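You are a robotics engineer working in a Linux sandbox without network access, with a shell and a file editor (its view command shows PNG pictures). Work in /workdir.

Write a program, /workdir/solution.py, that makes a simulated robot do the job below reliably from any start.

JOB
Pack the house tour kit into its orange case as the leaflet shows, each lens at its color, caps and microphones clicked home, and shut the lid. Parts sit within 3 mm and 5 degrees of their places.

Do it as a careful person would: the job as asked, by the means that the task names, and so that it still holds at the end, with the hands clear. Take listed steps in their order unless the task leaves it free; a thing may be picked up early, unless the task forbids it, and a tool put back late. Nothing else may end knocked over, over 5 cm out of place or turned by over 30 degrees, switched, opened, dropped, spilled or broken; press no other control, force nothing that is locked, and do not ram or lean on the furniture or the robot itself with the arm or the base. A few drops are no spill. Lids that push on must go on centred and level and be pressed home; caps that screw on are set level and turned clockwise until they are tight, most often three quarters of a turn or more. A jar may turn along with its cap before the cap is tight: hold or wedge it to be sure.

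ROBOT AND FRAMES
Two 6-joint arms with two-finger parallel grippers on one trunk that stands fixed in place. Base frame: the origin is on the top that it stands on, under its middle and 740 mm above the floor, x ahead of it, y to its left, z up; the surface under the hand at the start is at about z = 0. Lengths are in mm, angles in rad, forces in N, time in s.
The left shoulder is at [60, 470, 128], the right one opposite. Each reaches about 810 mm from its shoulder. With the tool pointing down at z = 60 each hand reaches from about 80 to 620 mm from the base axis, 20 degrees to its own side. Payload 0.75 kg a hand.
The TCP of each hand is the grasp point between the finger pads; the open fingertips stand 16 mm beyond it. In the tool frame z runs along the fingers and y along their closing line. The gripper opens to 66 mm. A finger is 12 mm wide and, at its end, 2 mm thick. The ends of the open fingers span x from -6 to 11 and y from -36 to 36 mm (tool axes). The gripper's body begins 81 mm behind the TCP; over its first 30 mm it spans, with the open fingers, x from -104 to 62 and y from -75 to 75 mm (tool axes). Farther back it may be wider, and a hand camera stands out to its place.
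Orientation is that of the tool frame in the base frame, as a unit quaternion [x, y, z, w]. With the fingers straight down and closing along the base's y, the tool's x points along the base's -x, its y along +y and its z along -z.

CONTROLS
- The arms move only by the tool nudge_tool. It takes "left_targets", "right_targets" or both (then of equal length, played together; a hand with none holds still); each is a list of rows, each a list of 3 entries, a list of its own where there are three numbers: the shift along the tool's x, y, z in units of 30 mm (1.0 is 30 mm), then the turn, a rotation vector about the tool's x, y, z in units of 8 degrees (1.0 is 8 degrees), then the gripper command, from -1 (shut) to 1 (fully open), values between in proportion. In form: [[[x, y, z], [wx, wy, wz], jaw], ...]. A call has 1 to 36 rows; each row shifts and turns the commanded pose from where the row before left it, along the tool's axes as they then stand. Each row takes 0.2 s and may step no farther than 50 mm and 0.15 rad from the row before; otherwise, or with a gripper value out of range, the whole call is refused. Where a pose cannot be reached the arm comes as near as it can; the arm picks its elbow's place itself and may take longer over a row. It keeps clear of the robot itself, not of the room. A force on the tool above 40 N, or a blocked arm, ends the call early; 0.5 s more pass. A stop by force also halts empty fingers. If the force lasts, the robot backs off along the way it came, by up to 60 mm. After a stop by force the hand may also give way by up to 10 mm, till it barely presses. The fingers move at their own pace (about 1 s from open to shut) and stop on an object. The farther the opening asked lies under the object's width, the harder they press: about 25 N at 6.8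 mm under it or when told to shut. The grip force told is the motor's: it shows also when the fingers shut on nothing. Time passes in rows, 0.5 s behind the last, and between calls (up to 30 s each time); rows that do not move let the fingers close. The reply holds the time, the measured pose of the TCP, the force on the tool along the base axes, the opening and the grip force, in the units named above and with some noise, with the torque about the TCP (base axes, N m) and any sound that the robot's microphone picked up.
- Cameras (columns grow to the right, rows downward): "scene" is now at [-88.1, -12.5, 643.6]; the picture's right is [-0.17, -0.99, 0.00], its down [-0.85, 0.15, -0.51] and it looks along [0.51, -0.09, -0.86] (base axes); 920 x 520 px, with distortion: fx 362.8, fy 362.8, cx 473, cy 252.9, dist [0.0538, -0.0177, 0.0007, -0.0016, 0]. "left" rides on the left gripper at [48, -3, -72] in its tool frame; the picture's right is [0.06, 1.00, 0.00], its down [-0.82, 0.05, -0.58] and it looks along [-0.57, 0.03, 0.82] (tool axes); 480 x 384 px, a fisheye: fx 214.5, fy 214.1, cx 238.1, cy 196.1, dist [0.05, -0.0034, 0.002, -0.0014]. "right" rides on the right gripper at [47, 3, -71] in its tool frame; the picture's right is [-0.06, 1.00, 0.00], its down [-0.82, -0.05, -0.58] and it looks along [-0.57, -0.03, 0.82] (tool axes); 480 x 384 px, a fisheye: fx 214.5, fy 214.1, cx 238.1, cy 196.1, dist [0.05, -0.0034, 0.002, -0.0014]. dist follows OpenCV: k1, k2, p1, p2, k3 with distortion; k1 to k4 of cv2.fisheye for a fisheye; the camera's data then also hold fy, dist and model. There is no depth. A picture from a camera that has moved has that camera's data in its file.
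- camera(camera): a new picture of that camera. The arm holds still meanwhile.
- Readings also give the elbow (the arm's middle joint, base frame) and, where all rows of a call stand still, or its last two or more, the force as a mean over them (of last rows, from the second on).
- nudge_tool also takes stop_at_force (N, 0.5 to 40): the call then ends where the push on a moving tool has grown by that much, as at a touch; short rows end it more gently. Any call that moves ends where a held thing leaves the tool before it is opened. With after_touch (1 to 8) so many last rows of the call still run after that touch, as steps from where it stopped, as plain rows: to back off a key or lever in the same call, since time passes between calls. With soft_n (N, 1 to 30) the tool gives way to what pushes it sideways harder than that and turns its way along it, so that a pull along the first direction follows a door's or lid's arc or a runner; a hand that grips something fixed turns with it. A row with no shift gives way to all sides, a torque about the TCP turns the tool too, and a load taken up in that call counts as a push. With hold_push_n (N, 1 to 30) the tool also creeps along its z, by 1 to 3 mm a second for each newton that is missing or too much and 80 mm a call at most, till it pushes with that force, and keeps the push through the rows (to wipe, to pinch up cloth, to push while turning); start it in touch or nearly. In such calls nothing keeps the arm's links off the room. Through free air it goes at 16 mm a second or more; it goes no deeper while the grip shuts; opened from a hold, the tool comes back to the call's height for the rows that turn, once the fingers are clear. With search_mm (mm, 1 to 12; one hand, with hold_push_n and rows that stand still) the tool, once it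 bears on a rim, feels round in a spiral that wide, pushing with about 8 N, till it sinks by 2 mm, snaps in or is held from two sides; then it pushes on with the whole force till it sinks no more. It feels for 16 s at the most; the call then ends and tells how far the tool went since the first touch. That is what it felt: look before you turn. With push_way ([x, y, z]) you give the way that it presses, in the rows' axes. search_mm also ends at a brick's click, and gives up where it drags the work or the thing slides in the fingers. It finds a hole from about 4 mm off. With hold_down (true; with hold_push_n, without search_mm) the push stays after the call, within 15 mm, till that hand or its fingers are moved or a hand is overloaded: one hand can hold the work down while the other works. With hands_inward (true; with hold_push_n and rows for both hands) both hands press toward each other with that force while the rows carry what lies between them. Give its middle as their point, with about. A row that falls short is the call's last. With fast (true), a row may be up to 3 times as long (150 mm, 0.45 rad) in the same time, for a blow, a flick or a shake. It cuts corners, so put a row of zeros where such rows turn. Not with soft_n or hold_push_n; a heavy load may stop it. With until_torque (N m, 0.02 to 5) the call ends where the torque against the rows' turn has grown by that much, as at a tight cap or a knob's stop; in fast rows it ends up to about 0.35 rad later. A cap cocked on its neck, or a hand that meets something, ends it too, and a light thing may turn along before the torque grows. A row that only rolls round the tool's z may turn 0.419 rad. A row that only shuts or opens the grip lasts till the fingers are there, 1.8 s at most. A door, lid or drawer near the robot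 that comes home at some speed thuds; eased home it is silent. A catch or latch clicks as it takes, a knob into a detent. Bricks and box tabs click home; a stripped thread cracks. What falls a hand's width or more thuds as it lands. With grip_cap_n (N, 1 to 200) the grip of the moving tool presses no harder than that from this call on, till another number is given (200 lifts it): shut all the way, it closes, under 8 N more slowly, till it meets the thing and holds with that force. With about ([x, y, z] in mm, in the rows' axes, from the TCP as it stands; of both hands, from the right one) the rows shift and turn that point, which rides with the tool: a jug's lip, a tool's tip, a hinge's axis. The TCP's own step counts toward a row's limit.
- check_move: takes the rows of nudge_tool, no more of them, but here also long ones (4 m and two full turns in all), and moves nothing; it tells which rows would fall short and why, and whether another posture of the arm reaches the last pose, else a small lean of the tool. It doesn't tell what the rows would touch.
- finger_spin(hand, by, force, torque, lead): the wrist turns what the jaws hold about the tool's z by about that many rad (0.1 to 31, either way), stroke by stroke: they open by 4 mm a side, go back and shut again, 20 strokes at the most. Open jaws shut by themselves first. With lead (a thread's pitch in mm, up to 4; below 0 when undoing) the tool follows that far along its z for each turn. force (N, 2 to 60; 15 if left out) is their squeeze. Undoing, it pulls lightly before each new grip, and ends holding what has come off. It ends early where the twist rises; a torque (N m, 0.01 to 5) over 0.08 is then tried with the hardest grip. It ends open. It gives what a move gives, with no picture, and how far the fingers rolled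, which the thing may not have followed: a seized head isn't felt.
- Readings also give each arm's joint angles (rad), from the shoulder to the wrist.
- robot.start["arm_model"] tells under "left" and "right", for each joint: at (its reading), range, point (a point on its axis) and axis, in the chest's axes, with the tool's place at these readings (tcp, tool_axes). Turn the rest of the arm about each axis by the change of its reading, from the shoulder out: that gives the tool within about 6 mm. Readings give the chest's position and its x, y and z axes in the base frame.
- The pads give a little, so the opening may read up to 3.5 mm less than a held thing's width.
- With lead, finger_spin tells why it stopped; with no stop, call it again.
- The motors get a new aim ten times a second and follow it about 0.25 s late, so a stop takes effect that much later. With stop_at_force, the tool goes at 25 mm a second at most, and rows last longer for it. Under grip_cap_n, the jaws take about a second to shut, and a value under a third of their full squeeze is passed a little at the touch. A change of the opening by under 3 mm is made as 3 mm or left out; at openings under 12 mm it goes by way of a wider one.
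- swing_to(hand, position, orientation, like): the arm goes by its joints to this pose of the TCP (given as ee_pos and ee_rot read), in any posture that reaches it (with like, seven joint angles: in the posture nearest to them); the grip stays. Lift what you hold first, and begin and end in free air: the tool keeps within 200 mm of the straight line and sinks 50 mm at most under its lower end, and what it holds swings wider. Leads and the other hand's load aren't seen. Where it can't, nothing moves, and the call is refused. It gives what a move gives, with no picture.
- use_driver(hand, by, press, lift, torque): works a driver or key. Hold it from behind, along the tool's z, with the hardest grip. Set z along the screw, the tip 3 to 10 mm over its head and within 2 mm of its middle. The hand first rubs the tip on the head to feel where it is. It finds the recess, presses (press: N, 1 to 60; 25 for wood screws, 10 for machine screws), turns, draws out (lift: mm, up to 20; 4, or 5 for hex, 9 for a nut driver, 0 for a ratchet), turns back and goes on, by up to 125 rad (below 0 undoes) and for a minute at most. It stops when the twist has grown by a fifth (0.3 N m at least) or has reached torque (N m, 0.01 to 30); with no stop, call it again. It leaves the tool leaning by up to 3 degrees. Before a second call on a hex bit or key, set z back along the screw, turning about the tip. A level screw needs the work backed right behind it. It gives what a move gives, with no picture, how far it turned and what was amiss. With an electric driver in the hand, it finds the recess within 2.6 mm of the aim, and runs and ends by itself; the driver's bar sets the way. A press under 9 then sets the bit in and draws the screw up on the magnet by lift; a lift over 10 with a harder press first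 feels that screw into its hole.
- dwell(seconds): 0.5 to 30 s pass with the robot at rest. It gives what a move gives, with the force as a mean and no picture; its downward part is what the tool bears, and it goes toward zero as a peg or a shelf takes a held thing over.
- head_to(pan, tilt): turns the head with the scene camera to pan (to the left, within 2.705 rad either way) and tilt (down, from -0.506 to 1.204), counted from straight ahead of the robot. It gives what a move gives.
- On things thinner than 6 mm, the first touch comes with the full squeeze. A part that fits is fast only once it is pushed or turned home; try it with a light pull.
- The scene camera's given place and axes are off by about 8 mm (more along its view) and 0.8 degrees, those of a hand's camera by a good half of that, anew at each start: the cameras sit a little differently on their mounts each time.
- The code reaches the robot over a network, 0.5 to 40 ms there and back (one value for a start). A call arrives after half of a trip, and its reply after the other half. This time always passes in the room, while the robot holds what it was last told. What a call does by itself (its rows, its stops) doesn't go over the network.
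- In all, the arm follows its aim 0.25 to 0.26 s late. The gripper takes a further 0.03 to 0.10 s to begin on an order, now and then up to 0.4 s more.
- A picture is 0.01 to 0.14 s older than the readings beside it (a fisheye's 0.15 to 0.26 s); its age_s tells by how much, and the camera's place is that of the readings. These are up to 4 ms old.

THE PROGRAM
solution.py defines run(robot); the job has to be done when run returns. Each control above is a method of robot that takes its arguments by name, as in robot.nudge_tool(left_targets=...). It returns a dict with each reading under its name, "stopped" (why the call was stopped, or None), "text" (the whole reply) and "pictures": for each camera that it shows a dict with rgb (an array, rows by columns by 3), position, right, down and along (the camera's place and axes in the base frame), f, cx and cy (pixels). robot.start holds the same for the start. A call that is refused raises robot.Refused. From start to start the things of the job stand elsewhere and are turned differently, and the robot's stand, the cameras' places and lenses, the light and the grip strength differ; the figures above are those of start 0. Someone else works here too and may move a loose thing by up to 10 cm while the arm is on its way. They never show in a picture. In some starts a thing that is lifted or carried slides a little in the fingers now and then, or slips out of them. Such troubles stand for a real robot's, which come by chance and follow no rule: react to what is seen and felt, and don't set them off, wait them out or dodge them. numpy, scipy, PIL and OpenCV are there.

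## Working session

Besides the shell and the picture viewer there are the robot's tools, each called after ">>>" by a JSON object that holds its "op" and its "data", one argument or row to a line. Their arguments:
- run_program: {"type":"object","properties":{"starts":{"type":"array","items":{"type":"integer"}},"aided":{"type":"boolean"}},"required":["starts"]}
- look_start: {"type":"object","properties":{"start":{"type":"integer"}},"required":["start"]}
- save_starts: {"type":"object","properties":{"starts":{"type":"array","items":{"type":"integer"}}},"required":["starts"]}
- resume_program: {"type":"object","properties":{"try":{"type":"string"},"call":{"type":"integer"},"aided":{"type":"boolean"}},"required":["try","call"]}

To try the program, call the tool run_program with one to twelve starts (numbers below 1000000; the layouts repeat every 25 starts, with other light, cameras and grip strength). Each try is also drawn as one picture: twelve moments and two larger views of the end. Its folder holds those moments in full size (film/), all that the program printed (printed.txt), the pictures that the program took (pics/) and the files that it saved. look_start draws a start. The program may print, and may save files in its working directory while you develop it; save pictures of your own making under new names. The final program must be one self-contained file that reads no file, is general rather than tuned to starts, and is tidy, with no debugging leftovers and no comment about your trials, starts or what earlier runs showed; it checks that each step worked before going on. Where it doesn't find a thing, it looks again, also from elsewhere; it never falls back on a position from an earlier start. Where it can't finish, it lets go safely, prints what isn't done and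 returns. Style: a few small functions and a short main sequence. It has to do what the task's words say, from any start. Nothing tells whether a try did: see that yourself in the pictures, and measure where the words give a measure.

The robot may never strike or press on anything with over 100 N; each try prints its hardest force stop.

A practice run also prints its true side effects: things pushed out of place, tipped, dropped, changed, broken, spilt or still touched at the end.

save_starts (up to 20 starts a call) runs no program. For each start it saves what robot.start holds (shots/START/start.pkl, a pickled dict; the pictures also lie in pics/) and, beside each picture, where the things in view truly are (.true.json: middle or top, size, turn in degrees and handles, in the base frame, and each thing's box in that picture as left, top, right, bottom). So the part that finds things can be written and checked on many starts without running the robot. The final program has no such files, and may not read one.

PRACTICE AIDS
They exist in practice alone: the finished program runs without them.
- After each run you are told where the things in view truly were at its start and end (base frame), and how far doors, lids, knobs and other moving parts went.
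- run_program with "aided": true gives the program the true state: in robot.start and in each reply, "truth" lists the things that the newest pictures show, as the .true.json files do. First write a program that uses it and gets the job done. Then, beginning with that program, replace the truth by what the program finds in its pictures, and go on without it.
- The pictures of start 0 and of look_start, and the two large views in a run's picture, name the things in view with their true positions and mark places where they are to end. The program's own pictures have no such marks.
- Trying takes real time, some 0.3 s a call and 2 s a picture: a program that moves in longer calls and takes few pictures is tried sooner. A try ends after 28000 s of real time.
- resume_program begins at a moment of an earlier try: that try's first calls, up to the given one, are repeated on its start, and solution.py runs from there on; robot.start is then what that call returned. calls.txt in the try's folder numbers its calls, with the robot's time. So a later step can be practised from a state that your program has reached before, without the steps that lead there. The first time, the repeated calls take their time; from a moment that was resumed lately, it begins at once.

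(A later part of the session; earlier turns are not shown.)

```bash
cd /workdir && cat src/10_geometry.py src/20_shapes.py src/30_kit.py
```

```text
"""Pack the house tour kit into its case as the leaflet shows, and shut the lid.

Lengths are in mm, angles in rad; a pose is a 4 x 4 matrix, in the base frame unless its name or
its comment says otherwise. The main sequence is at the end of the file.
"""
import collections
import contextlib
import itertools

import cv2
import numpy as np
from scipy.spatial.transform import Rotation

X, Y, Z = 0, 1, 2
DEG = np.pi / 180


class Setback(Exception):
    """A step did not work out; it may be tried again."""


class Failure(Exception):
    """The job cannot be finished."""


# ---------------------------------------------------------------- poses and fitting

def turn(axis, angle):
    """The pose (or stack of poses) that turns by angle about a coordinate axis."""
    pose = np.broadcast_to(np.eye(4), np.shape(angle) + (4, 4)).copy()
    i, j = (axis + 1) % 3, (axis + 2) % 3
    pose[..., i, i] = pose[..., j, j] = np.cos(angle)
    pose[..., j, i] = np.sin(angle)
    pose[..., i, j] = -pose[..., j, i]
    return pose


def shift(x=0.0, y=0.0, z=0.0):
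    """The pose (or stack of poses) that shifts by x, y, z."""
    pose = np.broadcast_to(np.eye(4), np.broadcast(x, y, z).shape + (4, 4)).copy()
    pose[..., X, 3], pose[..., Y, 3], pose[..., Z, 3] = x, y, z
    return pose


def twist(six):
    """The pose (or stack of poses) of a shift and a rotation vector."""
    six = np.asarray(six, float)
    pose = shift(six[..., 0], six[..., 1], six[..., 2])
    pose[..., :3, :3] = Rotation.from_rotvec(six[..., 3:]).as_matrix()
    return pose


def untwist(pose):
    return np.concatenate([pose[..., :3, 3], Rotation.from_matrix(pose[..., :3, :3]).as_rotvec()], -1)


def inverse(pose):
    return np.linalg.inv(pose)


def rotate(pose, vectors):
    return vectors @ np.swapaxes(pose[..., :3, :3], -1, -2)


def apply(pose, points):
    return rotate(pose, points) + pose[..., None, :3, 3]


def origin(pose):
    return pose[..., :3, 3]


def length(vectors):
    return np.linalg.norm(vectors, axis=-1)


def unit(vectors):
    return vectors / (length(vectors)[..., None] + 1e-9)


def dot(a, b):
    return (a * b).sum(-1)


def grid(*axes):
    """All combinations of the values of the axes, one in each row."""
    return np.stack(np.meshgrid(*axes, indexing="ij"), -1).reshape(-1, len(axes)).astype(float)


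def solve(misfit, spread, guess=None, outlier=2.0, rounds=4):
    """Robust least squares for values that are expected within spread of zero."""
    spread = np.asarray(spread, float)
    scaled = np.zeros(len(spread)) if guess is None else guess / np.maximum(spread, 1e-9)
    steps = np.eye(len(spread))
    for _ in range(rounds):
        now = misfit(scaled * spread)
        slope = np.stack([(misfit((scaled + 1e-3 * step) * spread) - now) / 1e-3 for step in steps], 1)
        weighted = slope.T / (1 + (now / outlier) ** 2)
        scaled = scaled - np.linalg.solve(weighted @ slope + steps, weighted @ now + scaled)
    return scaled * spread
# ---------------------------------------------------------------- shapes

def rectangle(width, depth, x=0.0, y=0.0):
    return np.array([(-1, -1), (1, -1), (1, 1), (-1, 1)]) * (width / 2, depth / 2) + (x, y)


def circle(diameter, x=0.0, y=0.0):
    angles = np.arange(0, 360, 9 if diameter > 15 else 30) * DEG
    return np.c_[np.cos(angles), np.sin(angles)] * diameter / 2 + (x, y)


def at_height(outline, z):
    return np.c_[outline, np.full(len(outline), z)]


def edge_samples(start, end, one_side, other_side, fillet=0.0, spacing=2.5):
    """Points along an edge; each with the edge's direction, its faces' normals and its fillet."""
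    count = max(1, int(length(end - start) / spacing))
    points = start + np.outer((np.arange(count) + 0.7) / (count + 0.4), end - start)
    rest = np.r_[unit(end - start), one_side, other_side, fillet]
    return np.c_[points, np.tile(rest, (count, 1))]


class Prism:
    """A convex outline, drawn out from z = low to z = high of a frame, with rounded edges."""

    def __init__(self, outline, low, high, colour, fillet=0.0, frame=np.eye(4)):
        self.colour = colour
        along = unit(np.roll(outline, -1, 0) - outline)
        out = np.c_[along[:, Y], -along[:, X]]
        before = np.roll(out, 1, 0)
        core = outline - fillet * (out + before) / (1 + dot(out, before))[:, None]
        self.corners = apply(frame, np.vstack([at_height(outline, low), at_height(outline, high)]))
        self.normals = rotate(frame, np.vstack([at_height(out, 0), (0, 0, -1), (0, 0, 1)]))
        self.reach = (self.corners @ self.normals.T).max(0)
        foot, top = (apply(frame, at_height(core, z)) for z in (low + fillet, high - fillet))
        sides, down, up = self.normals[:-2], self.normals[-2], self.normals[-1]
        edges = []
        for i in range(len(outline)):
            edges.append(edge_samples(top[i - 1], top[i], sides[i - 1], up, fillet))
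            if high > low:
                edges.append(edge_samples(foot[i - 1], foot[i], sides[i - 1], down, fillet))
                edges.append(edge_samples(foot[i], top[i], sides[i - 1], sides[i], fillet))
        self.edges = np.vstack(edges)
        self.flat, self.round = high == low, len(outline) > 8
        near, far = np.r_[outline.min(0), low], np.r_[outline.max(0), high]
        self.middle, self.half = frame @ shift(*(near + far) / 2), (far - near) / 2
        self.radius = self.half[X] if self.round else 0.0

    def entry(self, points, eye, margin):
        """Where the sight from the eye (0) to each point (1) enters the prism, grown by margin; else inf."""
        rate = self.normals @ (points - eye).T + 1e-9
        crossing = (self.reach + margin - self.normals @ eye)[:, None] / rate
        enter = np.where(rate < 0, crossing, 0).max(0)
        return np.where(enter < np.where(rate > 0, crossing, np.inf).min(0), enter, np.inf)


def balls_in(low, high, radius):
    """Balls (x, y, z, radius) that fill a box."""
    axes = [np.linspace(a + radius, b - radius, 1 + int(np.ceil((b - a - 2 * radius) / (1.4 * radius))))
            for a, b in zip(low, high)]
    return grid(*axes, [radius])


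def mark(outline, z, colour, frame=np.eye(4)):
    """A flat patch on a face that looks along the frame's z."""
    patch = Prism(outline, z, z, colour, frame=frame)
    patch.edges[:, 6:9] = patch.edges[:, 9:12]
    return patch


class Shape:
    """Prisms and the flat marks on them."""

    def __init__(self, *prisms):
        self.prisms = prisms
        self.solids = [prism for prism in prisms if not prism.flat]
        self.edges = np.vstack([prism.edges for prism in prisms])
        corners = np.vstack([prism.corners for prism in prisms])
        self.corners, self.low, self.high = corners, corners.min(0), corners.max(0)

    def hides(self, points, eye, margin):
        return np.any([np.zeros(len(points))] + [solid.entry(points, eye, margin) < 1 for solid in self.solids], 0)

    def first_met(self, points, eye):
        """Which prism the sight from the eye through each of the points meets first; -1 for none."""
        entries = np.array([prism.entry(points, eye, 0.02 * i * prism.flat) for i, prism in enumerate(self.prisms)])
        return np.where(np.isfinite(entries).any(0), entries.argmin(0), -1)

    def outline(self, eye):
        """Points on the edges that show from the eye, and the edges' directions, shortened where they are soft."""
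        core, along, one, other, fillet = np.split(self.edges, [3, 6, 9, 12], 1)
        sight = unit(eye - core)
        facing = np.c_[dot(one, sight), dot(other, sight)]
        contour = (facing.min(1) < 0) & (facing.max(1) > 0)
        crease = (facing.min(1) > 0.15) & (abs(dot(one, other) - 0.25) < 0.5)
        marked = (facing.min(1) > 0.25) & (dot(one, other) > 0.999)
        grazing = unit(np.cross(along, sight))
        grazing *= np.sign(dot(grazing, one + other))[:, None]
        points = core + fillet * np.where(contour[:, None], grazing, unit(one + other))
        shown = np.flatnonzero(contour | crease | marked)
        shown = shown[~self.hides(points[shown], eye, -0.6)]
        return points[shown], (along / (1 + 2 * fillet * crease[:, None]))[shown]


def corner_shift(shape, pose, other):
    """How far a shape's corners lie apart, at the most, between two poses."""
    return length(apply(pose, shape.corners) - apply(other, shape.corners)).max()


class Body:
    """A shape at a pose."""

    def __init__(self, name, shape, pose=None):
        self.name, self.shape, self.pose = name, shape, pose

    def hides(self, points, eye, margin=1.5):
        local = apply(inverse(self.pose), np.vstack([points, eye]))
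        return self.shape.hides(local[:-1], local[-1], margin)
# ---------------------------------------------------------------- the kit, as the leaflet shows it
# The case's frame: origin under its middle, x to the right, y toward the hinge.

PINCH = np.array([3.5, 0.0, 15.0])      # middle of the fingertips' line of contact, tool frame
FOAM = 36.0
HINGE = shift(0, 93, FOAM)
LID_OPEN = 105 * DEG
FACING_FRONT = turn(X, 90 * DEG)        # its z looks along -y
LENS_HOLES = (-105, -50, 5)

POCKETS = [
    *(circle(35, x, -48) for x in LENS_HOLES),
    rectangle(73, 39, 85, -48), rectangle(67, 23, 22, 8), rectangle(35, 14, -105, 4), rectangle(35, 14, -55, 4),
    np.array([(-116.5, 37.5), (-33, 37.5), (-33, 41.2), (-3.3, 41.2),
              (-3.3, 62.8), (-33, 62.8), (-33, 66.5), (-116.5, 66.5)]),
    np.array([(65.5, 38.5), (98.3, 38.5), (98.3, 29.2), (122.2, 29.2),
              (122.2, 38.5), (124.5, 38.5), (124.5, 65.5), (65.5, 65.5)])]
LABELS = [*(rectangle(40, 9, x, -75) for x in LENS_HOLES), rectangle(40, 9, 85, -76),
          rectangle(40, 9, 22, -12), rectangle(50, 9, -80, -12), rectangle(50, 9, 95, 74.5),
          rectangle(50, 9, -75, 75)]
FOAM_TOP = Shape(*(mark(outline, FOAM, None) for outline in
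                   [rectangle(280, 180), rectangle(270, 170), *POCKETS, *LABELS]))
CASE = Shape(Prism(rectangle(280, 180), 0, FOAM, "orange"), mark(rectangle(272, 172), FOAM, "grey"))
LID = Shape(Prism(rectangle(280, 180, 0, -93), 24, 28, "orange"),
            *(Prism(rectangle(4, 180, x, -93), 0, 24, "orange") for x in (-138, 138)),
            *(Prism(rectangle(272, 4, 0, y), 0, 24, "orange") for y in (-5, -181)),
            Prism(rectangle(60, 17, 0, -191.5), 18, 22, "dark"))
LEANING = turn(X, 63 * DEG)
LEAFLET = Shape(Prism(rectangle(420, 297, 0, 148.5), -5, 0, "white", frame=LEANING))
LEAFLET_FOOT = Shape(Prism(rectangle(420, 100, 0, 50), -1, 0, "white", frame=LEANING),
                     *(mark(rectangle(78, 48, x, 52), 0, "orange", LEANING) for x in (-153, -27, 122)))
WALL = Shape(Prism(rectangle(2000, 100, 0, 50), 0, 900, None))


def lid_pose(case_pose, angle):
    return case_pose @ HINGE @ turn(X, -np.asarray(angle))


OPEN_CASE = Shape(*CASE.prisms, *(Prism(rectangle(*2 * plate.half[:2]), -plate.half[Z], plate.half[Z], plate.colour,
                                        frame=lid_pose(np.eye(4), LID_OPEN) @ plate.middle) for plate in LID.solids))


class Kind:
    """A sort of part. Its frame has its origin under its first prism and, when packed, the case's axes.

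    It looks the same after each of its spins, and can lie on the table in each of its rests,
    of which one is the usual one.
    A grip is a pose of the tool in its frame; the fingertips go bite deep beside it.
    """

    def __init__(self, name, prisms, spins=1, bite=10.0, usual=0):
        self.name, self.shape, block = name, Shape(*prisms), prisms[0]
        self.size, self.middle, self.round = 2 * block.half, origin(block.middle), block.round
        self.usual = usual
        self.centre = (self.shape.low + self.shape.high) / 2
        self.spins = turn(Z, np.arange(spins) * 360 / spins * DEG)
        self.rests = [shift(z=-apply(face, self.shape.corners)[:, Z].min()) @ face for face in
                      [*turn(X, np.array([0, -90, 180, 90]) * DEG), *turn(Y, np.array([90, -90]) * DEG)]]
        self.rests = np.array(self.rests[:3 if self.round else 6]) @ shift(*-self.middle * (1, 1, 0))
        self.rests[:, :2, 3] -= apply(self.rests, self.middle[None])[:, 0, :2]
        grips = []
        for axis, hand in ((X, turn(Z, 90 * DEG)), (Y, np.eye(4)), (Z, turn(X, 90 * DEG))):
            if self.size[axis] < 60 and not (self.round and axis == Y):
                sideways = [other for other in (X, Y, Z) if other != axis and (other == Z or not self.round)]
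                pinches = [np.zeros(3), *(sign * (block.half - bite) * np.eye(3)[other]
                                          for other in sideways for sign in (1, -1))]
                for pinch, flip, pitch in itertools.product(pinches, (0, 180), range(0, 360, 15)):
                    pose = shift(*self.middle + pinch) @ hand @ turn(Y, pitch * DEG) @ turn(Z, flip * DEG)
                    grips.append((pose @ shift(*-PINCH), self.size[axis], length(pinch[:2]),
                                  ((block.half + pinch * np.sign(pose[:3, Z])) / (abs(pose[:3, Z]) + 1e-6)).min()))
        self.grips, self.widths, levers, bites = (np.array(each) for each in zip(*grips))
        self.awkwardness = self.widths / 40 + levers / 10 + np.maximum(9 - bites, 0) / 2

    def stands_round(self, pose):
        return self.round and abs(pose[Z, Z]) > 0.9


def lens(colour, height):
    return Kind(colour + " lens", [
        Prism(circle(34), 0, height, "dark", 1.2), Prism(circle(34.1), height - 20, height - 10, colour),
        mark(circle(28.8), height, colour), mark(circle(21.9), height, "glass"), mark(circle(9.5), height, "navy")], 24)


ALONG_X = turn(Z, 90 * DEG) @ FACING_FRONT
BLUE_LENS, GREEN_LENS, RED_LENS = lens("blue", 34), lens("green", 30), lens("red", 42)
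CAP = Kind("cap", [Prism(circle(38.8), 0, 12, "dark", 1.2)], 24, bite=8.0)
BATTERY = Kind("battery", [Prism(rectangle(34, 13), 0, 40, "yellow", 1.4)], 2)
LIGHT = Kind("light", [Prism(rectangle(66, 22), 0, 42, "dark", 1.0),
                       mark(rectangle(60, 36.5, 0, 21), 11, "white", FACING_FRONT)])
CAMERA = Kind("camera", [Prism(rectangle(58, 26), 0, 42, "teal", 1.0), mark(circle(8, -17, 0), 42, "red"),
                         Prism(circle(22, 15, 26), 13, 22, "dark", frame=FACING_FRONT)])
TRIPOD = Kind("tripod", [Prism(rectangle(81.6, 27.6), 0, 27.8, "dark", 1.5),
                         Prism(circle(11.5, 0, 14), 41, 49, "dark", frame=ALONG_X),
                         Prism(circle(20, 0, 14), 49, 65, "grey", 0.5, frame=ALONG_X)], bite=9.0)
CHARGER = Kind("charger", [Prism(rectangle(72, 38), 0, 26, "white", 0.3),
                           *(mark(rectangle(25, 15, x), 26, "dark") for x in (-18.5, 18.5))], 2, bite=7.0)
MIC = Kind("microphone", [Prism(rectangle(23.8, 13.8), 0, 27.8, "dark", 1.4),
                          mark(circle(4, 0, 22.5), 7, "cyan", FACING_FRONT)], bite=8.0, usual=1)

# A part's foot goes in at the height rim of the case's frame, and sinks by depth.
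Place = collections.namedtuple("Place", "kind x y rim depth clicks")
PLACES = [
    Place(TRIPOD, -74.75, 52, FOAM, 16, False), Place(CAMERA, 95, 52, FOAM, 26, False),
    Place(LIGHT, 22, 8, FOAM, 26, False), *(Place(BATTERY, x, 4, FOAM, 25, False) for x in (-105, -55)),
    *(Place(kind, x, -48, FOAM, kind.size[Z] - 16, False)
      for kind, x in zip((BLUE_LENS, GREEN_LENS, RED_LENS), LENS_HOLES)),
    *(Place(CAP, x, -48, 52, 8, True) for x in LENS_HOLES),
    Place(CHARGER, 85, -48, FOAM, 16, False), *(Place(MIC, x, -48, 46, 14, True) for x in (66.5, 103.5))]
KINDS = list(dict.fromkeys(place.kind for place in PLACES))


def seat_of(place, lift=0.0):
    """The pose of a packed part in the case's frame, lifted from there."""
    return shift(place.x, place.y, place.rim - place.depth + lift)


class Part(Body):
    """A loose part that has been seen, and how well its colours matched."""

    def __init__(self, kind, quality, pose):
        super().__init__(kind.name, kind.shape, pose)
        self.kind, self.quality = kind, quality
        self.checked = False            # whether it was seen from close by, and which way it faces

    @property
    def centre(self):
        return apply(self.pose, self.kind.centre[None])[0]

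    def overlaps(self, other, eye):
        """Whether the two take up the same spot of the table, or of a picture taken from the eye."""
        outlines = [cv2.convexHull(np.float32(apply(part.pose, part.shape.corners)[:, :2])) for part in (self, other)]
        return (cv2.intersectConvexConvex(*outlines)[0] > 0.2 * min(map(cv2.contourArea, outlines))
                or other.hides(self.centre[None], eye)[0] or self.hides(other.centre[None], eye)[0])
```

```bash
cd /workdir && cat src/40_pictures.py src/45_finding.py
```

```text
# ---------------------------------------------------------------- pictures

class Picture:
    """A camera's picture with the camera's pose; blind marks the pixels that tell nothing."""

    def __init__(self, shot, pose=None):
        self.rgb = np.asarray(shot["rgb"], np.float32)
        self.focus = np.array([shot["f"], shot["fy"]])
        self.centre = np.array([shot["cx"], shot["cy"]])
        self.dist = np.asarray(shot["dist"], float)
        self.fisheye = shot["model"] == "fisheye"
        self.pose = pose
        if pose is None:
            self.pose = shift(*shot["position"])
            axes = np.c_[shot["right"], shot["down"], shot["along"]]
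            self.pose[:3, :3] = Rotation.from_matrix(axes).as_matrix()
        self.smooth = cv2.GaussianBlur(self.rgb, (0, 0), 0.7)
        self.blind = np.zeros(self.rgb.shape[:2], np.uint8)
        self.blind[:3] = self.blind[-3:] = self.blind[:, :3] = self.blind[:, -3:] = 1
        if self.fisheye:
            rows, columns = np.indices(self.blind.shape)
            self.blind[np.hypot(columns - columns.mean(), rows - rows.mean()) > 235] = 1

    @property
    def eye(self):
        return origin(self.pose)

    def project(self, points):
        x, y, z = np.moveaxis((points - self.eye) @ self.pose[:3, :3], -1, 0)
        k = self.dist
        if self.fisheye:
            radius = np.hypot(x, y) + 1e-9
            angle = np.arctan2(radius, z)
            scale = angle * np.polyval([k[3], k[2], k[1], k[0], 1], np.minimum(angle, 1.5) ** 2) / radius
            return np.stack([x * scale, y * scale], -1) * self.focus + self.centre
        x, y = x / np.maximum(z, 1), y / np.maximum(z, 1)
        square = np.minimum(x * x + y * y, 4)
        scale = np.polyval([k[4], k[1], k[0], 1], square) + 2 * (k[2] * y + k[3] * x)
        return np.stack([x * scale + k[3] * square, y * scale + k[2] * square], -1) * self.focus + self.centre

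    def far_points(self, pixels):
        """Points on the pixels' lines of sight: where these meet the table, or 2 m off."""
        undistort = cv2.fisheye.undistortPoints if self.fisheye else cv2.undistortPoints
        scaled = (np.reshape(pixels, (-1, 1, 2)) - self.centre) / self.focus
        sight = unit(rotate(self.pose, at_height(undistort(scaled, np.eye(3), self.dist)[:, 0], 1)))
        return self.eye + sight * self.eye[Z] / np.maximum(-sight[:, Z:], self.eye[Z] / 2000)

    def covered(self, bodies, margin):
        """The pixels that are blind or that show one of the bodies, grown by margin."""
        height, width = self.blind.shape
        points = self.far_points(grid(np.arange(1, height, 3), np.arange(1, width, 3))[:, ::-1])
        hidden = np.any([np.zeros(len(points))] + [body.hides(points, self.eye, margin) for body in bodies], 0)
        hidden = hidden.reshape((height + 1) // 3, -1).astype(np.uint8)
        return cv2.resize(hidden, (width, height), interpolation=cv2.INTER_NEAREST) | self.blind

    def lookup(self, image, pixels):
        column, row = np.moveaxis(np.rint(pixels).astype(int), -1, 0)
        return image[row.clip(0, image.shape[0] - 1), column.clip(0, image.shape[1] - 1)]

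    def sees(self, points):
        return self.lookup(self.blind, self.project(points)) == 0

    def across(self, points, along):
        """The pixels of edge points and the picture's direction across the edge at each."""
        pixels = self.project(points)
        return pixels, unit(self.project(points + 0.2 * along) - pixels)[..., ::-1] * (1, -1)

    def contrast(self, points, along, masked=True):
        """How plainly the picture shows edges at the points: a mean along the last axis."""
        soft = cv2.GaussianBlur(np.log(self.rgb + 10), (0, 0), 1.5)
        counted = 1 - self.blind[..., None] * masked
        soft_x, soft_y = cv2.Sobel(soft, -1, 1, 0) * counted, cv2.Sobel(soft, -1, 0, 1) * counted
        pixels, normal = self.across(points, along)
        slope = self.lookup(soft_x, pixels) * normal[..., :1] + self.lookup(soft_y, pixels) * normal[..., 1:]
        return np.sqrt(np.minimum(length(slope), 1.0)).mean(-1)

    def nearest_edges(self, points, along, reach):
        """The picture's edges within reach (pixels) of edge points: pixels, normals, strengths."""
        pixels, normal = self.across(points, along)
        offsets = np.arange(-reach - 1, reach + 1.01, 0.5)
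        profile = 0
        for aside in (-1, 0, 1):
            line = (pixels + aside * normal[:, ::-1] * (1, -1))[:, None] + offsets[:, None] * normal[:, None]
            profile += cv2.remap(self.smooth, line.astype(np.float32), None, cv2.INTER_CUBIC) / 3
        slope = length(profile[:, 2:] - profile[:, :-2])
        before, here, after = slope[:, :-2], slope[:, 1:-1], slope[:, 2:]
        offsets = offsets[2:-2]
        merit = ((here >= before) & (here >= after)) * np.sqrt(here) * np.exp(-0.5 * (offsets / reach) ** 2)
        best = np.arange(len(pixels)), merit.argmax(1)
        between = (before - after)[best] / np.minimum((before - 2 * here + after)[best], -1e-6) / 4
        found = pixels + (offsets[best[1]] + between.clip(-0.25, 0.25))[:, None] * normal
        return found, normal, here[best] * (merit[best] > 0)


def visible_outline(picture, shape, pose, blockers):
    """The edge points of a shape at a pose, and their directions, that the picture can show."""
    points, along = shape.outline(origin(inverse(pose) @ picture.pose))
    points, along = apply(pose, points), rotate(pose, along)
    shown = picture.sees(points)
    for blocker in blockers:
        shown[shown] = ~blocker.hides(points[shown], picture.eye)
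    return points[shown], along[shown]


def search_edges(picture, shape, pose, pivot, twists, blockers=()):
    """Among the twists of the pose about pivot, the pose whose edges show best."""
    points, along = visible_outline(picture, shape, pose, blockers)
    if len(points) < 12:
        return pose
    every = slice(None, None, 1 + len(points) // 160)
    moves = pivot @ twist(twists) @ inverse(pivot)
    return moves[picture.contrast(apply(moves, points[every]), rotate(moves, along[every])).argmax()] @ pose


def fit_edges(picture, shape, expected, pivot, spread, blockers=(), guess=None, reaches=(6, 4, 3, 2, 2)):
    """Fit a shape's pose to the picture's edges; spread tells how far it may twist about pivot.

    Gives the pose and the share of its visible edges that the picture bears out.
    """
    back = inverse(pivot)
    pose = expected if guess is None else guess
    six = untwist(back @ pose @ inverse(expected) @ pivot)
    for reach in reaches:
        points, along = visible_outline(picture, shape, pose, blockers)
        if len(points) < 12:
            return expected, 0.0
        found, normal, strength = picture.nearest_edges(points, along, reach)
        local = apply(back @ expected @ inverse(pose), points)
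        weight = length(along) * np.minimum(strength / 8, 1) * min(1, (60 / len(points)) ** 0.5)

        def gaps(six):
            return dot(picture.project(apply(pivot @ twist(six), local)) - found, normal)

        six = solve(lambda six: gaps(six) * weight * 6 / reach, spread, six, 1.5 * weight + 1e-6, 3)
        pose = pivot @ twist(six) @ back @ expected
    return pose, np.average((abs(gaps(six)) < 0.8) & (strength > 3), weights=length(along))
# ---------------------------------------------------------------- finding things by colour and shape

# Greenness, warmth and lightness of each colour: logarithms of ratios, the last two against the table.
TINTS = {"dark": (0, -0.03, -0.7), "grey": (0, 0, -0.1), "white": (0.01, 0.09, 0.4), "yellow": (0.46, 1.37, 0),
         "teal": (0.32, -0.62, -0.25), "blue": (0.05, -1.3, -0.1), "green": (0.78, -0.07, -0.15),
         "red": (-0.55, 1.6, -0.4), "cyan": (0.2, -0.8, 0.6), "orange": (-0.08, 1.3, 0),
         "glass": (-0.03, -0.75, -1.2), "navy": (-0.06, -0.7, -0.4)}
TO_TINTS = np.float32([(-0.5, 1, -0.5), (1, 0, -1), (1 / 3, 1 / 3, 1 / 3)]).T       # from log red, green, blue
Match = collections.namedtuple("Match", "quality pose")


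def weighed(tints):
    """Tints scaled so that equal differences tell about equally much."""
    scaled = np.asarray(tints, np.float32) * np.float32((1, 0.5, 0.13))
    return scaled / np.sqrt(np.maximum(length(scaled[..., :2]) / 0.22, 1))[..., None]


def correlate(image, template):
    return cv2.matchTemplate(image.astype(np.float32), template.astype(np.float32), cv2.TM_CCORR)


class Colours:
    """How each pixel of a picture differs from the green table round it; known bodies are left out."""

    def __init__(self, picture, known=(), margin=3):
        self.picture = picture
        tints = np.log(picture.smooth + 8) @ TO_TINTS
        soft = cv2.GaussianBlur(tints, (0, 0), 1.5)
        table = (abs(soft[..., 0] - 0.2) < 0.1) & (abs(soft[..., 1]) < 0.35) & (picture.blind == 0)
        share = (table + np.float32(1e-4))[..., None]
        usual = (tints * share ** 2).sum((0, 1)) / (share ** 2).sum()
        local = cv2.blur(np.where(table[..., None], tints, usual) * share, (61, 61)) / cv2.blur(share, (61, 61))[..., None]
        self.table = (usual[0], 0, 0)
        self.excess = weighed(tints - usual * (0, 1, 0) - local * (0, 0, 1))
        self.excess -= weighed(local * (1, 1, 0) - usual * (0, 1, 0))
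        self.open = (picture.covered(known, margin) == 0).astype(np.float32)
        self.table_pixels = np.uint8(table)

    def within_table(self):
        """Leave out all that lies beyond the table's edges."""
        outlines = cv2.findContours(cv2.erode(self.table_pixels, np.ones((7, 7))), cv2.RETR_EXTERNAL, cv2.CHAIN_APPROX_SIMPLE)[0]
        large = [outline for outline in outlines if cv2.contourArea(outline) > 2000]
        inside = np.zeros_like(self.open)
        self.open *= cv2.fillConvexPoly(inside, cv2.convexHull(np.vstack(large)), 1) if large else inside
        return self

    def sample(self, points):
        """The excess over the table at a grid of points, and whether the picture is open there."""
        pixels = self.picture.project(points).astype(np.float32)
        return cv2.remap(self.excess, pixels, None, cv2.INTER_LINEAR), cv2.remap(self.open, pixels, None, cv2.INTER_LINEAR)

    def bare(self, points):
        """How much a grid of points looks like the bare table, and how much like something else."""
        excess, open_ = self.sample(points)
        other = (length(excess) / 0.09 - 0.6).clip(0, 1)
        return (1 - other) * open_, other * open_

    def screen(self, shape, poses, cell, border):
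        """A grid of points, cell apart and square to the sight, over the shape at all of the poses."""
        corners = apply(poses, shape.corners).reshape(-1, 3) - self.picture.eye
        sight = corners.mean(0)
        aside = unit(np.cross(sight, (1e-6, 0, 1)))
        axes = np.array([unit(np.cross(sight, aside)), aside]) * cell
        spread = abs(corners / (corners @ unit(sight)).clip(1)[:, None] @ axes.T).max(0) * length(sight) / cell ** 2
        half = (spread + 1).astype(int).clip(0, 120) + border
        return self.picture.eye + sight + (np.moveaxis(np.indices(2 * half + 1), 0, -1) - half) @ axes

    def paint(self, shape, pose, screen):
        """The excess that the shape at a pose would give on a screen, and where it covers that."""
        eye = self.picture.eye
        local = apply(inverse(pose), np.vstack([screen.reshape(-1, 3), eye]))
        met = shape.first_met(local[:-1], local[-1]).reshape(screen.shape[:2])
        palette = np.exp(np.array([*(TINTS[prism.colour] for prism in shape.prisms), self.table]) @ inverse(TO_TINTS))
        pixel = length(screen.mean((0, 1)) - eye) / self.picture.focus[0] / length(screen[0, 1] - screen[0, 0])
        blurred = cv2.GaussianBlur(palette[met], (0, 0), np.hypot(1.1 * pixel, 0.4))
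        return weighed(np.log(blurred) @ TO_TINTS) - weighed(self.table), np.uint8(met >= 0)

    def match(self, shape, poses, reach, cell):
        """For each of the poses, the best match of the shape within reach (mm) of it, sideways.

        The quality is 1 where all of the shape shows in its colours with the table all round it.
        """
        rim, extra = 1 + int(np.cbrt((shape.high - shape.low).prod()) / 5 / cell), int(reach / cell)
        screen = self.screen(shape, poses, cell, rim + extra)
        excess, open_ = self.sample(screen)
        excess *= open_[..., None]
        sights = screen - self.picture.eye
        sight, (rows, columns) = sights.mean((0, 1)), np.array(open_.shape) - 2 * extra
        matches = []
        for pose in poses:
            template, covered = self.paint(shape, pose, screen[extra:, extra:][:rows, :columns])
            window = cv2.dilate(covered, cv2.getStructuringElement(cv2.MORPH_ELLIPSE, (2 * rim + 1,) * 2))
            quality = 2 * correlate(excess, template) / (
                correlate(dot(excess, excess), window) + correlate(0.25 + 0.75 * open_, dot(template, template)) + 1e-6)
            row, column = np.unravel_index(quality.argmax(), quality.shape)
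            toward = sights[row + rows // 2, column + columns // 2]
            matches.append(Match(quality.max(), shift(*(toward * sight[Z] / min(toward[Z], -1) - sight)[:2]) @ pose))
        return sorted(matches, key=lambda match: -match.quality)

    def refine(self, shape, pose, reach, cell, turning=7.5):
        """The best match near a pose, within reach (mm) and turning (degrees) of it."""
        for step, near in ((turning / 1.5, reach), (turning / 4, 3 * cell)):
            pivot = shift(*apply(pose, shape.corners).mean(0))
            poses = pivot @ turn(Z, np.array([-1, 0, 1] if turning else [0]) * step * DEG) @ inverse(pivot) @ pose
            quality, pose = self.match(shape, poses, near, cell)[0]
        return Match(quality, pose)

    def blobs(self):
        """Spots on the table where something shows that is not known."""
        xs, ys = np.arange(-160, 760, 4), np.arange(-660, 661, 4)
        points = grid(xs, ys, [12]).reshape(len(xs), len(ys), 3)
        table, other = self.bare(points)
        something = cv2.GaussianBlur(other, (0, 0), 2.0)
        something *= cv2.blur(table, (41, 41)) > cv2.blur(other, (41, 41))
        something *= length(points - self.picture.eye) < 2.2 * self.picture.eye[Z]
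        spots = []
        while something.max() > 0.4 and len(spots) < 50:
            row, column = np.unravel_index(something.argmax(), something.shape)
            spots.append(points[row, column])
            cv2.circle(something, (int(column), int(row)), 9, 0, -1)
        return spots


def best_of(matches):
    return max(matches, key=lambda match: match.quality)


def poses_at(kind, rest, spot):
    """The poses, 15 degrees apart, that a part can have at a spot when it lies in this rest."""
    spins = len(kind.spins) if abs(rest[Z, Z]) > 0.9 else 1
    return shift(*spot[:2]) @ turn(Z, np.arange(0, 360 / spins, 15) * DEG) @ rest


def find_case(picture):
    """The open case's pose according to a picture of the whole table, and how well it is borne out."""
    colours = Colours(picture, FIXED)
    pose = best_of(colours.match(OPEN_CASE, shift(*spot) @ turn(Z, np.arange(0, 360, 15) * DEG), 120, 12)[0]
                   for spot in grid((200, 400), (-220, 0, 220))).pose
    quality, pose = colours.refine(OPEN_CASE, pose, 40, 4, turning=15)
    steps = np.arange(-12, 13, 2)
    pose = search_edges(picture, FOAM_TOP, pose, pose, grid(steps, steps, [0], [0], [0], np.arange(-5, 6) * DEG))
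    lid = Body("lid", LID, lid_pose(pose, LID_OPEN))
    return Match(quality, fit_edges(picture, FOAM_TOP, pose, pose, (10, 10, 0, 0, 0, 0.05), [lid], None, (3, 2, 2))[0])


def find_leaflet(picture, known):
    """The pose of the leaflet, which stands across the table."""
    colours = Colours(picture, known, 8)
    pose = best_of(colours.match(LEAFLET_FOOT, shift(*spot) @ turn(Z, np.arange(-102, -77, 4) * DEG), 64, 6)[0]
                   for spot in grid((350, 450, 550), np.arange(-400, 401, 100))).pose
    pose = colours.refine(LEAFLET_FOOT, pose, 30, 3, turning=3).pose
    return fit_edges(picture, LEAFLET, pose, pose, (10, 10, 0, 0, 0, 0.03), known, reaches=(6, 4, 3, 2))[0]


def fit_on_table(picture, part, pose, blockers):
    """Fit the pose of a part that lies on the table to a picture's edges."""
    pivot, turning = shift(*apply(pose, part.kind.centre[None])[0]), not part.kind.stands_round(pose)
    return fit_edges(picture, part.shape, pose, pivot, (3, 3, 0.3, 0.003, 0.003, 0.05 * turning), blockers)


def find_parts(picture, known, kinds, sought):
    """The parts of these kinds that lie on the table in a picture; those of the sought kind may lie on any side."""
    colours, candidates = Colours(picture, known, 5).within_table(), []
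    for spot in colours.blobs():
        matches = []
        for kind in kinds:
            for i in range(len(kind.rests)) if kind is sought else [kind.usual]:
                quality, pose = colours.match(kind.shape, poses_at(kind, kind.rests[i], spot), 30, 2.5)[0]
                matches.append((quality, pose, kind, 1.0 if i == kind.usual else 0.94))
        for quality, pose, kind, trust in sorted(matches, key=lambda match: -match[0] * match[3])[:3]:
            if quality > 0.5:
                part = Part(kind, *colours.refine(kind.shape, pose, 9, 1.5, 7.5 * (not kind.stands_round(pose))))
                part.quality = trust * (0.6 * part.quality + 0.4 * fit_on_table(picture, part, part.pose, known)[1])
                candidates.append(part)
    found = []
    for part in sorted(candidates, key=lambda part: -part.quality - 0.002 * part.kind.size.max()):
        if part.quality > 0.6 and not any(part.overlaps(other, picture.eye) for other in found):
            found.append(part)
    return found


def find_facing(colours, part):
    """The best match among a part's pose and that turned by one, two or three right angles."""
    middle = shift(*apply(part.pose, part.kind.middle[None])[0])
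    poses = middle @ turn(Z, np.arange(4) * 90 * DEG) @ inverse(middle) @ part.pose
    if part.kind.stands_round(part.pose):
        return colours.refine(part.shape, part.pose, 8, 0.8, 0)
    return best_of(colours.refine(part.shape, pose, 20, 0.8) for pose in poses)
```

```bash
cd /workdir && cat src/50_arm.py src/55_room.py
```

```text
# ---------------------------------------------------------------- the arms

JOINT_LOW = np.array([-0.85, -1.7, 0.12, -2.9, 0.35, -2.95])
JOINT_HIGH = np.array([1.31, 1.17, 3.02, 2.9, 2.12, 2.95])
PARKED = np.array([-0.1, -0.45, 1.75, 0.0, 1.8, 0.0])
FRICTION_LAG = np.array([3, 14, 5, 3, 2, 3]) * 1e-3
USUAL_SAG = np.array([0, -8, -14, 0, 2, 0]) * 1e-3
DOWN = turn(Y, 180 * DEG)               # fingers down, the hand's camera toward -x
OPEN = 66.0
FINGER_EDGES = np.array([[(8.6, 0.5, 16.6), (-1.2, -0.1, 15.1)],        # y counts from the pad
                         [(-1.2, -0.1, 15.1), (-25.3, 6.73, -50.0)],
                         [(8.6, 0.5, 16.6), (18.03, 22.06, -32.0)]])
FINGER_HULL = np.array([(8.6, 0.5, 16.6), (-1.2, -0.1, 15.1), (-40, 11, -90), (-30, 80, -80),
                        (22, 31, -52), (22, 70, -60)])


def arm_frames(sign, joints):
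    """Frames at the shoulder, the elbow and the TCP; sign is 1 for the right arm, else -1."""
    waist, shoulder, elbow, roll, pitch, spin = np.moveaxis(joints, -1, 0)
    upper = shift(60, -470 * sign, 127.8) @ turn(Z, sign * waist) @ turn(Y, shoulder)
    fore = upper @ shift(59.6, 0, 300) @ turn(Y, elbow)
    wrist = fore @ shift(z=300) @ turn(Z, sign * roll) @ turn(Y, pitch) @ turn(Z, sign * spin)
    return upper, fore, wrist @ shift(z=199.7)


def arm_joints(sign, tool):
    """The joint angles that put the TCP at a pose (or a stack of poses); NaN out of reach."""
    x, y, z = np.moveaxis(origin(tool) - 199.7 * tool[..., :3, Z] - (60, -470 * sign, 127.8), -1, 0)
    upper, kink, radius = np.hypot(59.6, 300), np.arctan2(59.6, 300), np.hypot(x, y)
    cosine = (radius ** 2 + z ** 2 - upper ** 2 - 300 ** 2) / (2 * upper * 300)
    bend = np.arccos(np.where(abs(cosine) <= 1, cosine, np.nan))
    shoulder = np.arctan2(radius, z) - np.arctan2(300 * np.sin(bend), upper + 300 * np.cos(bend)) - kink
    waist, elbow = np.arctan2(y, x), bend + kink
    hand = turn(Y, -shoulder - elbow) @ turn(Z, -waist) @ tool
    return np.stack([sign * waist, shoulder, elbow, sign * np.arctan2(hand[..., Y, Z], hand[..., X, Z]),
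                     np.arccos(hand[..., Z, Z].clip(-1, 1)),
                     sign * np.arctan2(hand[..., Z, Y], -hand[..., Z, X])], -1)


def effort(joints, others):
    """Roughly how far (mm) the hand travels between postures."""
    return length((others - joints) * (400, 400, 300, 250, 250, 200))


def finger_points(points, opening):
    """Points given for one finger, from its pad, on both fingers in the tool frame."""
    one = points + (0, opening / 2, 0)
    return np.stack([one, one * (1, -1, 1)])


class Arm:
    """One arm, moved by its joints. Its joint angles are the readings plus calibrated offsets."""

    def __init__(self, robot, side):
        self.robot, self.side, self.sign = robot, side, 1 if side == "right" else -1
        self.offsets = np.zeros(6)
        self.mount = (shift(47, 2.8 * self.sign, -71.3) @ turn(Z, 3.45 * DEG * self.sign)
                      @ turn(Y, -35 * DEG) @ turn(Z, 90 * DEG))
        self.read(robot.start)
        self.aim = self.readings.copy()                     # where the motors are told to go
        self.sag = USUAL_SAG.copy()                         # aim minus reading, apart from friction
        self.unloaded = self.force                          # the force that is read in free air
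        self.jaw = OPEN
        self.shunned = []                                   # postures in which something went wrong
        self.clicks = 0                                     # how many were heard while it moved
        self.held = None                                    # the part in the hand
        self.held_width = OPEN                              # the opening when it was gripped
        self.hold = self.grasp = None                       # its pose in the tool frame: seen, and as gripped

    def read(self, reply):
        """Take in a reply; the TCP's reading is the finer one and trims those of the joints."""
        angles, place = np.delete(reply[self.side + "_joint angles"], 2), reply[self.side + "_ee_pos"]
        trim = solve(lambda trim: (origin(arm_frames(self.sign, angles + trim)[2]) - place) / 0.1,
                     np.full(6, 7e-4), outlier=np.inf, rounds=1)
        self.readings = angles + trim
        self.opening = reply[self.side + "_grip_width"]
        self.force = reply[self.side + "_wrist_force"][Z]

    @property
    def joints(self):
        return self.readings + self.offsets

    @property
    def tool(self):
        return arm_frames(self.sign, self.joints)[2]

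    def joints_for(self, tool):
        """Joint angles for a pose (or a stack of poses) of the TCP; NaN beyond the joints' range."""
        joints = arm_joints(self.sign, tool)
        within = ((joints - self.offsets > JOINT_LOW) & (joints - self.offsets < JOINT_HIGH)).all(-1)
        return np.where(within[..., None], joints, np.nan)

    def rows_to(self, aim, pace):
        """Rows for nudge_tool that take the aim straight through joint space, pace mm at a time."""
        for count in itertools.count(1):
            tools = arm_frames(self.sign, np.linspace(self.aim, aim, count + 1))[2]
            steps = untwist(inverse(tools[:-1]) @ tools[1:])
            if length(steps[:, :3]).max() <= pace and length(steps[:, 3:]).max() < 0.145:
                break
        self.aim = aim
        jaw = 2 * self.jaw / OPEN - 1
        return [[(step[:3] / 30).tolist(), (step[3:] / (8 * DEG)).tolist(), jaw] for step in steps]

    def send(self, rows):
        for first in range(0, len(rows), 36):
            reply = self.robot.nudge_tool(**{self.side + "_targets": rows[first:first + 36]})
            self.read(reply)
            self.clicks += "snap" in reply["text"] or "click" in reply["text"]
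            if 'heard' in reply['text']: say('HEARD', extra(reply['text']))  #DBG
            if reply["stopped"]:
                self.aim = self.readings.copy()
                raise Setback(f"the {self.side} arm was stopped: {reply['stopped']}")
            if "out of reach" in reply["text"]:
                self.aim = self.readings + self.sag
                say('REACH', extra(reply['text']), self.readings * 57.3)  #DBG
                raise Setback(f"the {self.side} arm fell short")

    def follow(self, path, pace=45.0, rest=2):
        """Go through the joint angles of the path, aiming ahead by what friction and weight hold back."""
        last, aims = self.readings, [self.aim]
        for goal in np.asarray(path) - self.offsets:
            lead = self.sag + np.sign(goal - last) * (abs(goal - last) > 0.003) * FRICTION_LAG
            aims += [last + lead] * bool((abs(last + lead - aims[-1]) > 0.008).any()) + [goal + lead]
            last = goal
        way = effort(aims[-2], aims[-1])
        easing = [aims[-1] + (aims[-2] - aims[-1]) * left / way for left in (10, 4, 1.4) if left < 0.8 * way]
        aims = aims[1:-1] + easing + aims[-1:] * (1 + rest)
        self.send([row for aim in aims for row in self.rows_to(aim, pace)])
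        self.sag += 0.5 * (last - self.readings).clip(-0.015, 0.015)
        self.unloaded = self.force

    def reset_aim(self):
        """Tell the motors outright to go to the aim, so that it is known exactly again."""
        tool = arm_frames(self.sign, self.aim)[2]
        self.read(self.robot.swing_to(hand=self.side, position=origin(tool).tolist(),
                                      orientation=Rotation.from_matrix(tool[:3, :3]).as_quat().tolist(),
                                      like=np.insert(self.aim, 2, 0).tolist()))

    def slide(self, goal):
        """Take the TCP straight to a pose near by."""
        six = untwist(inverse(self.tool) @ goal)
        count = 1 + int(length(six[:3]) / 20 + length(six[3:]) / 0.1)
        path = arm_joints(self.sign, self.tool @ twist(np.linspace(six / count, six, count)))
        if np.isnan(path).any() or abs(np.diff(np.vstack([self.joints, path]), axis=0)).max() > 1:
            raise Setback(f"the {self.side} arm cannot go straight on")
        self.follow(path, 20.0, rest=1)

    def rise(self, height):
        """Lift the hand straight up; where it cannot reach, the shoulder does the rest."""
        count, path = 1 + int(height / 15), [self.joints]
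        for joints in self.joints_for(shift(z=np.linspace(height / count, height, count)) @ self.tool):
            reached = abs(joints - path[-1]).max() < 0.5
            path.append(joints if reached else path[-1] - (0, height / count / 500, 0, 0, 0, 0))
        self.follow(path[1:], 20.0, rest=1)

    def home_in(self, goal, point, within):
        """Come down on a pose in short strokes, until a point of the tool frame is within mm of its place."""
        stroke = arm_joints(self.sign, np.array([shift(z=15) @ goal, goal]))
        if np.isnan(stroke).any():
            raise Setback(f"the {self.side} arm cannot reach")
        for _ in range(7):
            self.follow(stroke, 12.0, rest=0)
            miss = (apply(self.tool, point[None]) - apply(goal, point[None]))[0]
            say('   home', miss)  #DBG
            if length(miss[:2]) < within and abs(miss[Z]) < 3:
                break
            within *= 1.1

    def sink(self, height, force, step=2.5):
        """Lower the TCP step by step to a height; stop where it bears with the force, or at a click."""
        start, lead, ordered, clicks = self.tool, self.aim - self.joints, 0.0, self.clicks
        while self.tool[Z, 3] > height + 0.8:
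            ordered += np.clip(self.tool[Z, 3] - height, 1.2, step)
            joints = arm_joints(self.sign, shift(z=-ordered) @ start)
            if np.isnan(joints).any():
                raise Setback(f"the {self.side} arm cannot reach")
            self.send(self.rows_to(joints + lead, 10))
            say('   sink', round(ordered, 1), origin(self.tool) - origin(start), round(self.force - self.unloaded, 1), extra(self.robot.last['text']))  #DBG
            held_back = ordered - start[Z, 3] + self.tool[Z, 3]
            if self.force - self.unloaded > force or held_back > 8 + force or self.clicks > clicks:
                break

    def grip(self, opening):
        """Move the fingers; gives the opening at which they come to rest."""
        self.jaw = float(np.clip(opening, 0, OPEN))
        for _ in range(4):
            before = self.opening
            self.send(self.rows_to(self.aim, 1))
            if abs(self.opening - self.jaw) < 1.5 or abs(self.opening - before) < 0.4:
                break
        return self.opening

    def look(self):
        """A picture of the hand's camera, blind where the fingers are."""
        shot = self.robot.camera(camera=self.side)["pictures"][self.side]
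        picture = Picture(shot, self.tool @ self.mount)
        picture.fingers = np.zeros_like(picture.blind)
        for hull in finger_points(FINGER_HULL, self.opening):
            lines = np.linspace(hull[:, None], hull[None], 12).reshape(-1, 3)
            pixels = picture.project(apply(self.tool, lines)).astype(np.int32)
            cv2.fillConvexPoly(picture.fingers, cv2.convexHull(pixels), 1)
        picture.fingers[340:] = 1
        picture.blind |= cv2.dilate(picture.fingers, np.ones((7, 7), np.uint8))
        return picture
# ---------------------------------------------------------------- keeping clear

def finger_balls():
    balls = []
    for back in (1, 4, 8, 13, 19, 26, 35, 46, 60, 75):
        radius = 1.2 + 0.2 * back
        for x in np.linspace(-2.2 - 0.37 * back + radius, 9.6 + 0.2 * back - radius, 3 if back < 15 else 2):
            balls.append((x, 1.2 + 0.27 * back, 16.5 - back, radius))
    return np.array(balls)


# Balls (x, y, z, radius) round the robot's links, each in its link's frame.
FINGER = finger_balls()
UPPER_ARM, FOREARM = grid([0], [0], (190, 245, 300), [50]), grid([0], [0], np.arange(0, 251, 50), [45])
HAND = np.vstack([balls_in((-33, -79, -113), (33, 79, -79), 17), balls_in((-108, -23, -127), (-20, 23, -79), 23),
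                  [(47, 0, -82, 22), (0, 0, -130, 48), (0, 0, -165, 48), (0, 0, -200, 48)]])
LEAST_GAPS = np.r_[np.full(len(UPPER_ARM) + len(FOREARM), 12),
                   (0.08 * length(np.vstack([HAND, FINGER, FINGER])[:, :3] - PINCH)).clip(1, 8), 24]


def hand_balls(tool, opening):
    """The frames and the balls of the hand and of its two fingers."""
    return [(tool, HAND), (tool @ shift(y=opening / 2), FINGER), (tool @ shift(y=-opening / 2), FINGER * (1, -1, 1, 1))]


def held_balls(arm):
    """Balls along the edges of the part in an arm's hand, in the tool frame."""
    points = np.vstack([solid.edges[::5, :3] for solid in arm.held.shape.solids])
    return np.c_[apply(arm.hold, points), np.ones(len(points))]


class Obstacles:
    """The solids of some bodies as rounded boxes, and the table at its height."""

    def __init__(self, bodies, table=0.0):
        self.table = table
        solids = [(body.pose @ solid.middle, solid) for body in bodies for solid in body.shape.solids]
        self.frames = inverse(np.array([middle for middle, _ in solids]))
        self.radii = np.array([solid.radius for _, solid in solids])
        self.halves = np.array([solid.half for _, solid in solids]) - np.outer(self.radii, (1, 1, 0))

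    def distances(self, points, chosen=slice(None)):
        beyond = np.maximum(abs(apply(self.frames[chosen], points)) - self.halves[chosen, None], 0)
        sideways = np.maximum(np.hypot(beyond[..., X], beyond[..., Y]) - self.radii[chosen, None], 0)
        return np.hypot(sideways, beyond[..., Z])

    def gaps(self, frames, balls):
        """How far each ball stays clear (up to 50 mm) with its frame at each of the poses."""
        middle = balls[:, :3].mean(0, keepdims=True)
        extent = (length(balls[:, :3] - middle) + balls[:, 3]).max()
        centres = apply(frames, balls[:, :3])
        nearest = centres[..., Z] - self.table
        for solid, near in enumerate(self.distances(apply(frames, middle)[:, 0]) < extent + 50):
            if near.any():
                distances = self.distances(centres[near].reshape(-1, 3), [solid])
                nearest[near] = np.minimum(nearest[near], distances.reshape(-1, len(balls)))
        return np.minimum(nearest - balls[:, 3], 50)

    def arm_gaps(self, arm, joints, opening, laden=False):
        """How far each ball of an arm, and of its load if laden, stays clear in each of the postures."""
        upper, fore, tool = arm_frames(arm.sign, joints)
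        groups = [(upper, UPPER_ARM), (fore, FOREARM), *hand_balls(tool, opening)] + ([(tool, held_balls(arm))] if laden else [])
        return np.column_stack([*(self.gaps(*group) for group in groups), 3 * guard_gaps(arm, joints, opening)])

    def room(self, arm, tools, opening):
        """For each pose of the tool, how many times over the arm keeps its least gaps; 0 out of reach."""
        joints = arm.joints_for(tools)
        reached = ~np.isnan(joints).any(1)
        room = np.zeros(len(tools))
        if reached.any():
            gaps = self.arm_gaps(arm, joints[reached], np.broadcast_to(opening, len(tools))[reached])
            room[reached] = (gaps / LEAST_GAPS).min(1).clip(0, 3)
        return room


MAST = Body("mast", Shape(Prism(circle(92), 0, 47, None), Prism(circle(66), 47, 92, None),
                          Prism(circle(40), 0, 500, None, frame=shift(z=60) @ turn(Y, -17 * DEG))), np.eye(4))
ARM_FOOT = Shape(Prism(circle(206), 0, 18, None), Prism(circle(140), 0, 150, None),
                 Prism(rectangle(130, 100, -130), 0, 70, None))
FIXED = [MAST, *(Body("arm's foot", ARM_FOOT, shift(60, y)) for y in (-470, 470))]
PARKED_ARM = Shape(Prism(rectangle(520, 170, 100), 230, 560, None))
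# The zones round the robot's own body that its controller keeps the hand out of, going by the readings.
BODY_GUARD = Obstacles([Body("guard", Shape(
    *(Prism(circle(224, 64, y), -50, 86, None) for y in (-470, 470)),
    *(Prism(circle(138, 60, y), -50, 105, None) for y in (-470, 470)), Prism(circle(112), -50, 52, None),
    Prism(circle(78, -2), 0, 500, None, frame=shift(z=60) @ turn(Y, -17 * DEG))), np.eye(4))], -np.inf)
UPPER_ARM_GUARD = Obstacles([Body("guard", Shape(Prism(rectangle(74, 102, -3), -20, 330, None)), np.eye(4))], -np.inf)


def guard_gaps(arm, joints, opening):
    """How far the hand stays clear of the controller's zones in each of the postures."""
    upper, _, tool = arm_frames(arm.sign, joints - arm.offsets)
    return np.min([zones.gaps(*group).min(1) for zones, hand in ((BODY_GUARD, tool), (UPPER_ARM_GUARD, inverse(upper) @ tool))
                   for group in hand_balls(hand, opening)], 0)


def waypoints(arm, joints):
    """Postures above this one, and drawn back from it, that a way round things may lead through."""
    tool = arm_frames(arm.sign, joints)[2]
    lifted = arm.joints_for(shift(z=np.array([20, 45, 80, 130, 190])) @ tool)
    drawn_back = [np.r_[joints[0], posture, joints[5]] for posture in
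                  ((0.2, 1.45, 0, 1.4), (0.0, 1.3, 0, 1.75), (-0.2, 1.9, 0, 1.4), PARKED[1:5])]
    halfway = [(joints + posture) / 2 for posture in drawn_back]
    return [joints, *lifted[~np.isnan(lifted).any(1)], *halfway, *drawn_back]


def find_way(arm, goal, obstacles, margin):
    """Joint angles that lead to the goal margin clear of the obstacles, less near the two ends."""
    start, laden = arm.joints, arm.held is not None
    at_ends = obstacles.arm_gaps(arm, np.array([start, goal]), arm.opening, laden)
    checked = {}

    def is_clear(one, other):
        key = one.tobytes() + other.tobytes()
        if key not in checked:
            postures = np.linspace(one, other, 2 + int(effort(one, other) / 14))
            tips = origin(arm_frames(arm.sign, np.vstack([postures, start, goal]))[2])
            away = length(tips[:-2, None] - tips[-2:])[..., None]
            needed = (0.7 * at_ends - 1 + 0.12 * away).min(1).clip(None, margin)
            checked[key] = (obstacles.arm_gaps(arm, postures, arm.opening, laden) >= needed).all()
        return checked[key]

    def step_out(joints):
        steps = shift(*grid((-35, 0, 35), (-35, 0, 35), (35, 0)).T) @ arm_frames(arm.sign, joints)[2]
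        postures = np.vstack([arm.joints_for(steps), joints + 0.15 * (PARKED - joints) * (0, 1, 1, 1, 1, 0)])
        postures = postures[~np.isnan(postures).any(1)]
        crowding = np.exp(-obstacles.arm_gaps(arm, postures, arm.opening, laden) / 12).sum(1)
        return next((posture for posture in postures[crowding.argsort()] if is_clear(joints, posture)), joints)

    outward, inward = [start], [goal]
    for _ in range(6):
        first, last = outward[-1], inward[0]
        pairs = itertools.product(waypoints(arm, first), waypoints(arm, last))
        for one, other in sorted(pairs, key=lambda p: effort(first, p[0]) + effort(*p) + effort(p[1], last)):
            if is_clear(first, one) and is_clear(other, last) and is_clear(one, other):
                way = [*outward, one, other, *inward]
                return [posture for posture, after in zip(way[1:], way[2:]) if (posture != after).any()] + [goal]
        outward, inward = [*outward, step_out(first)], [step_out(last), *inward]
    raise Setback(f"no free way for the {arm.side} arm")


def leaning_hands(leans):
    """Orientations of the tool: every spin about its own axis, at these leans to every side."""
    lean, side, spin = grid(np.array(leans) * DEG, np.arange(0, 360, 30) * DEG, np.arange(0, 360, 30) * DEG).T
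    distinct = (lean > 0) | (side == 0)
    return (turn(Z, side) @ turn(Y, lean) @ turn(Z, spin) @ DOWN)[distinct]


def lean_of(tool):
    return np.arccos(-tool[..., Z, Z].clip(-1, 1))
```

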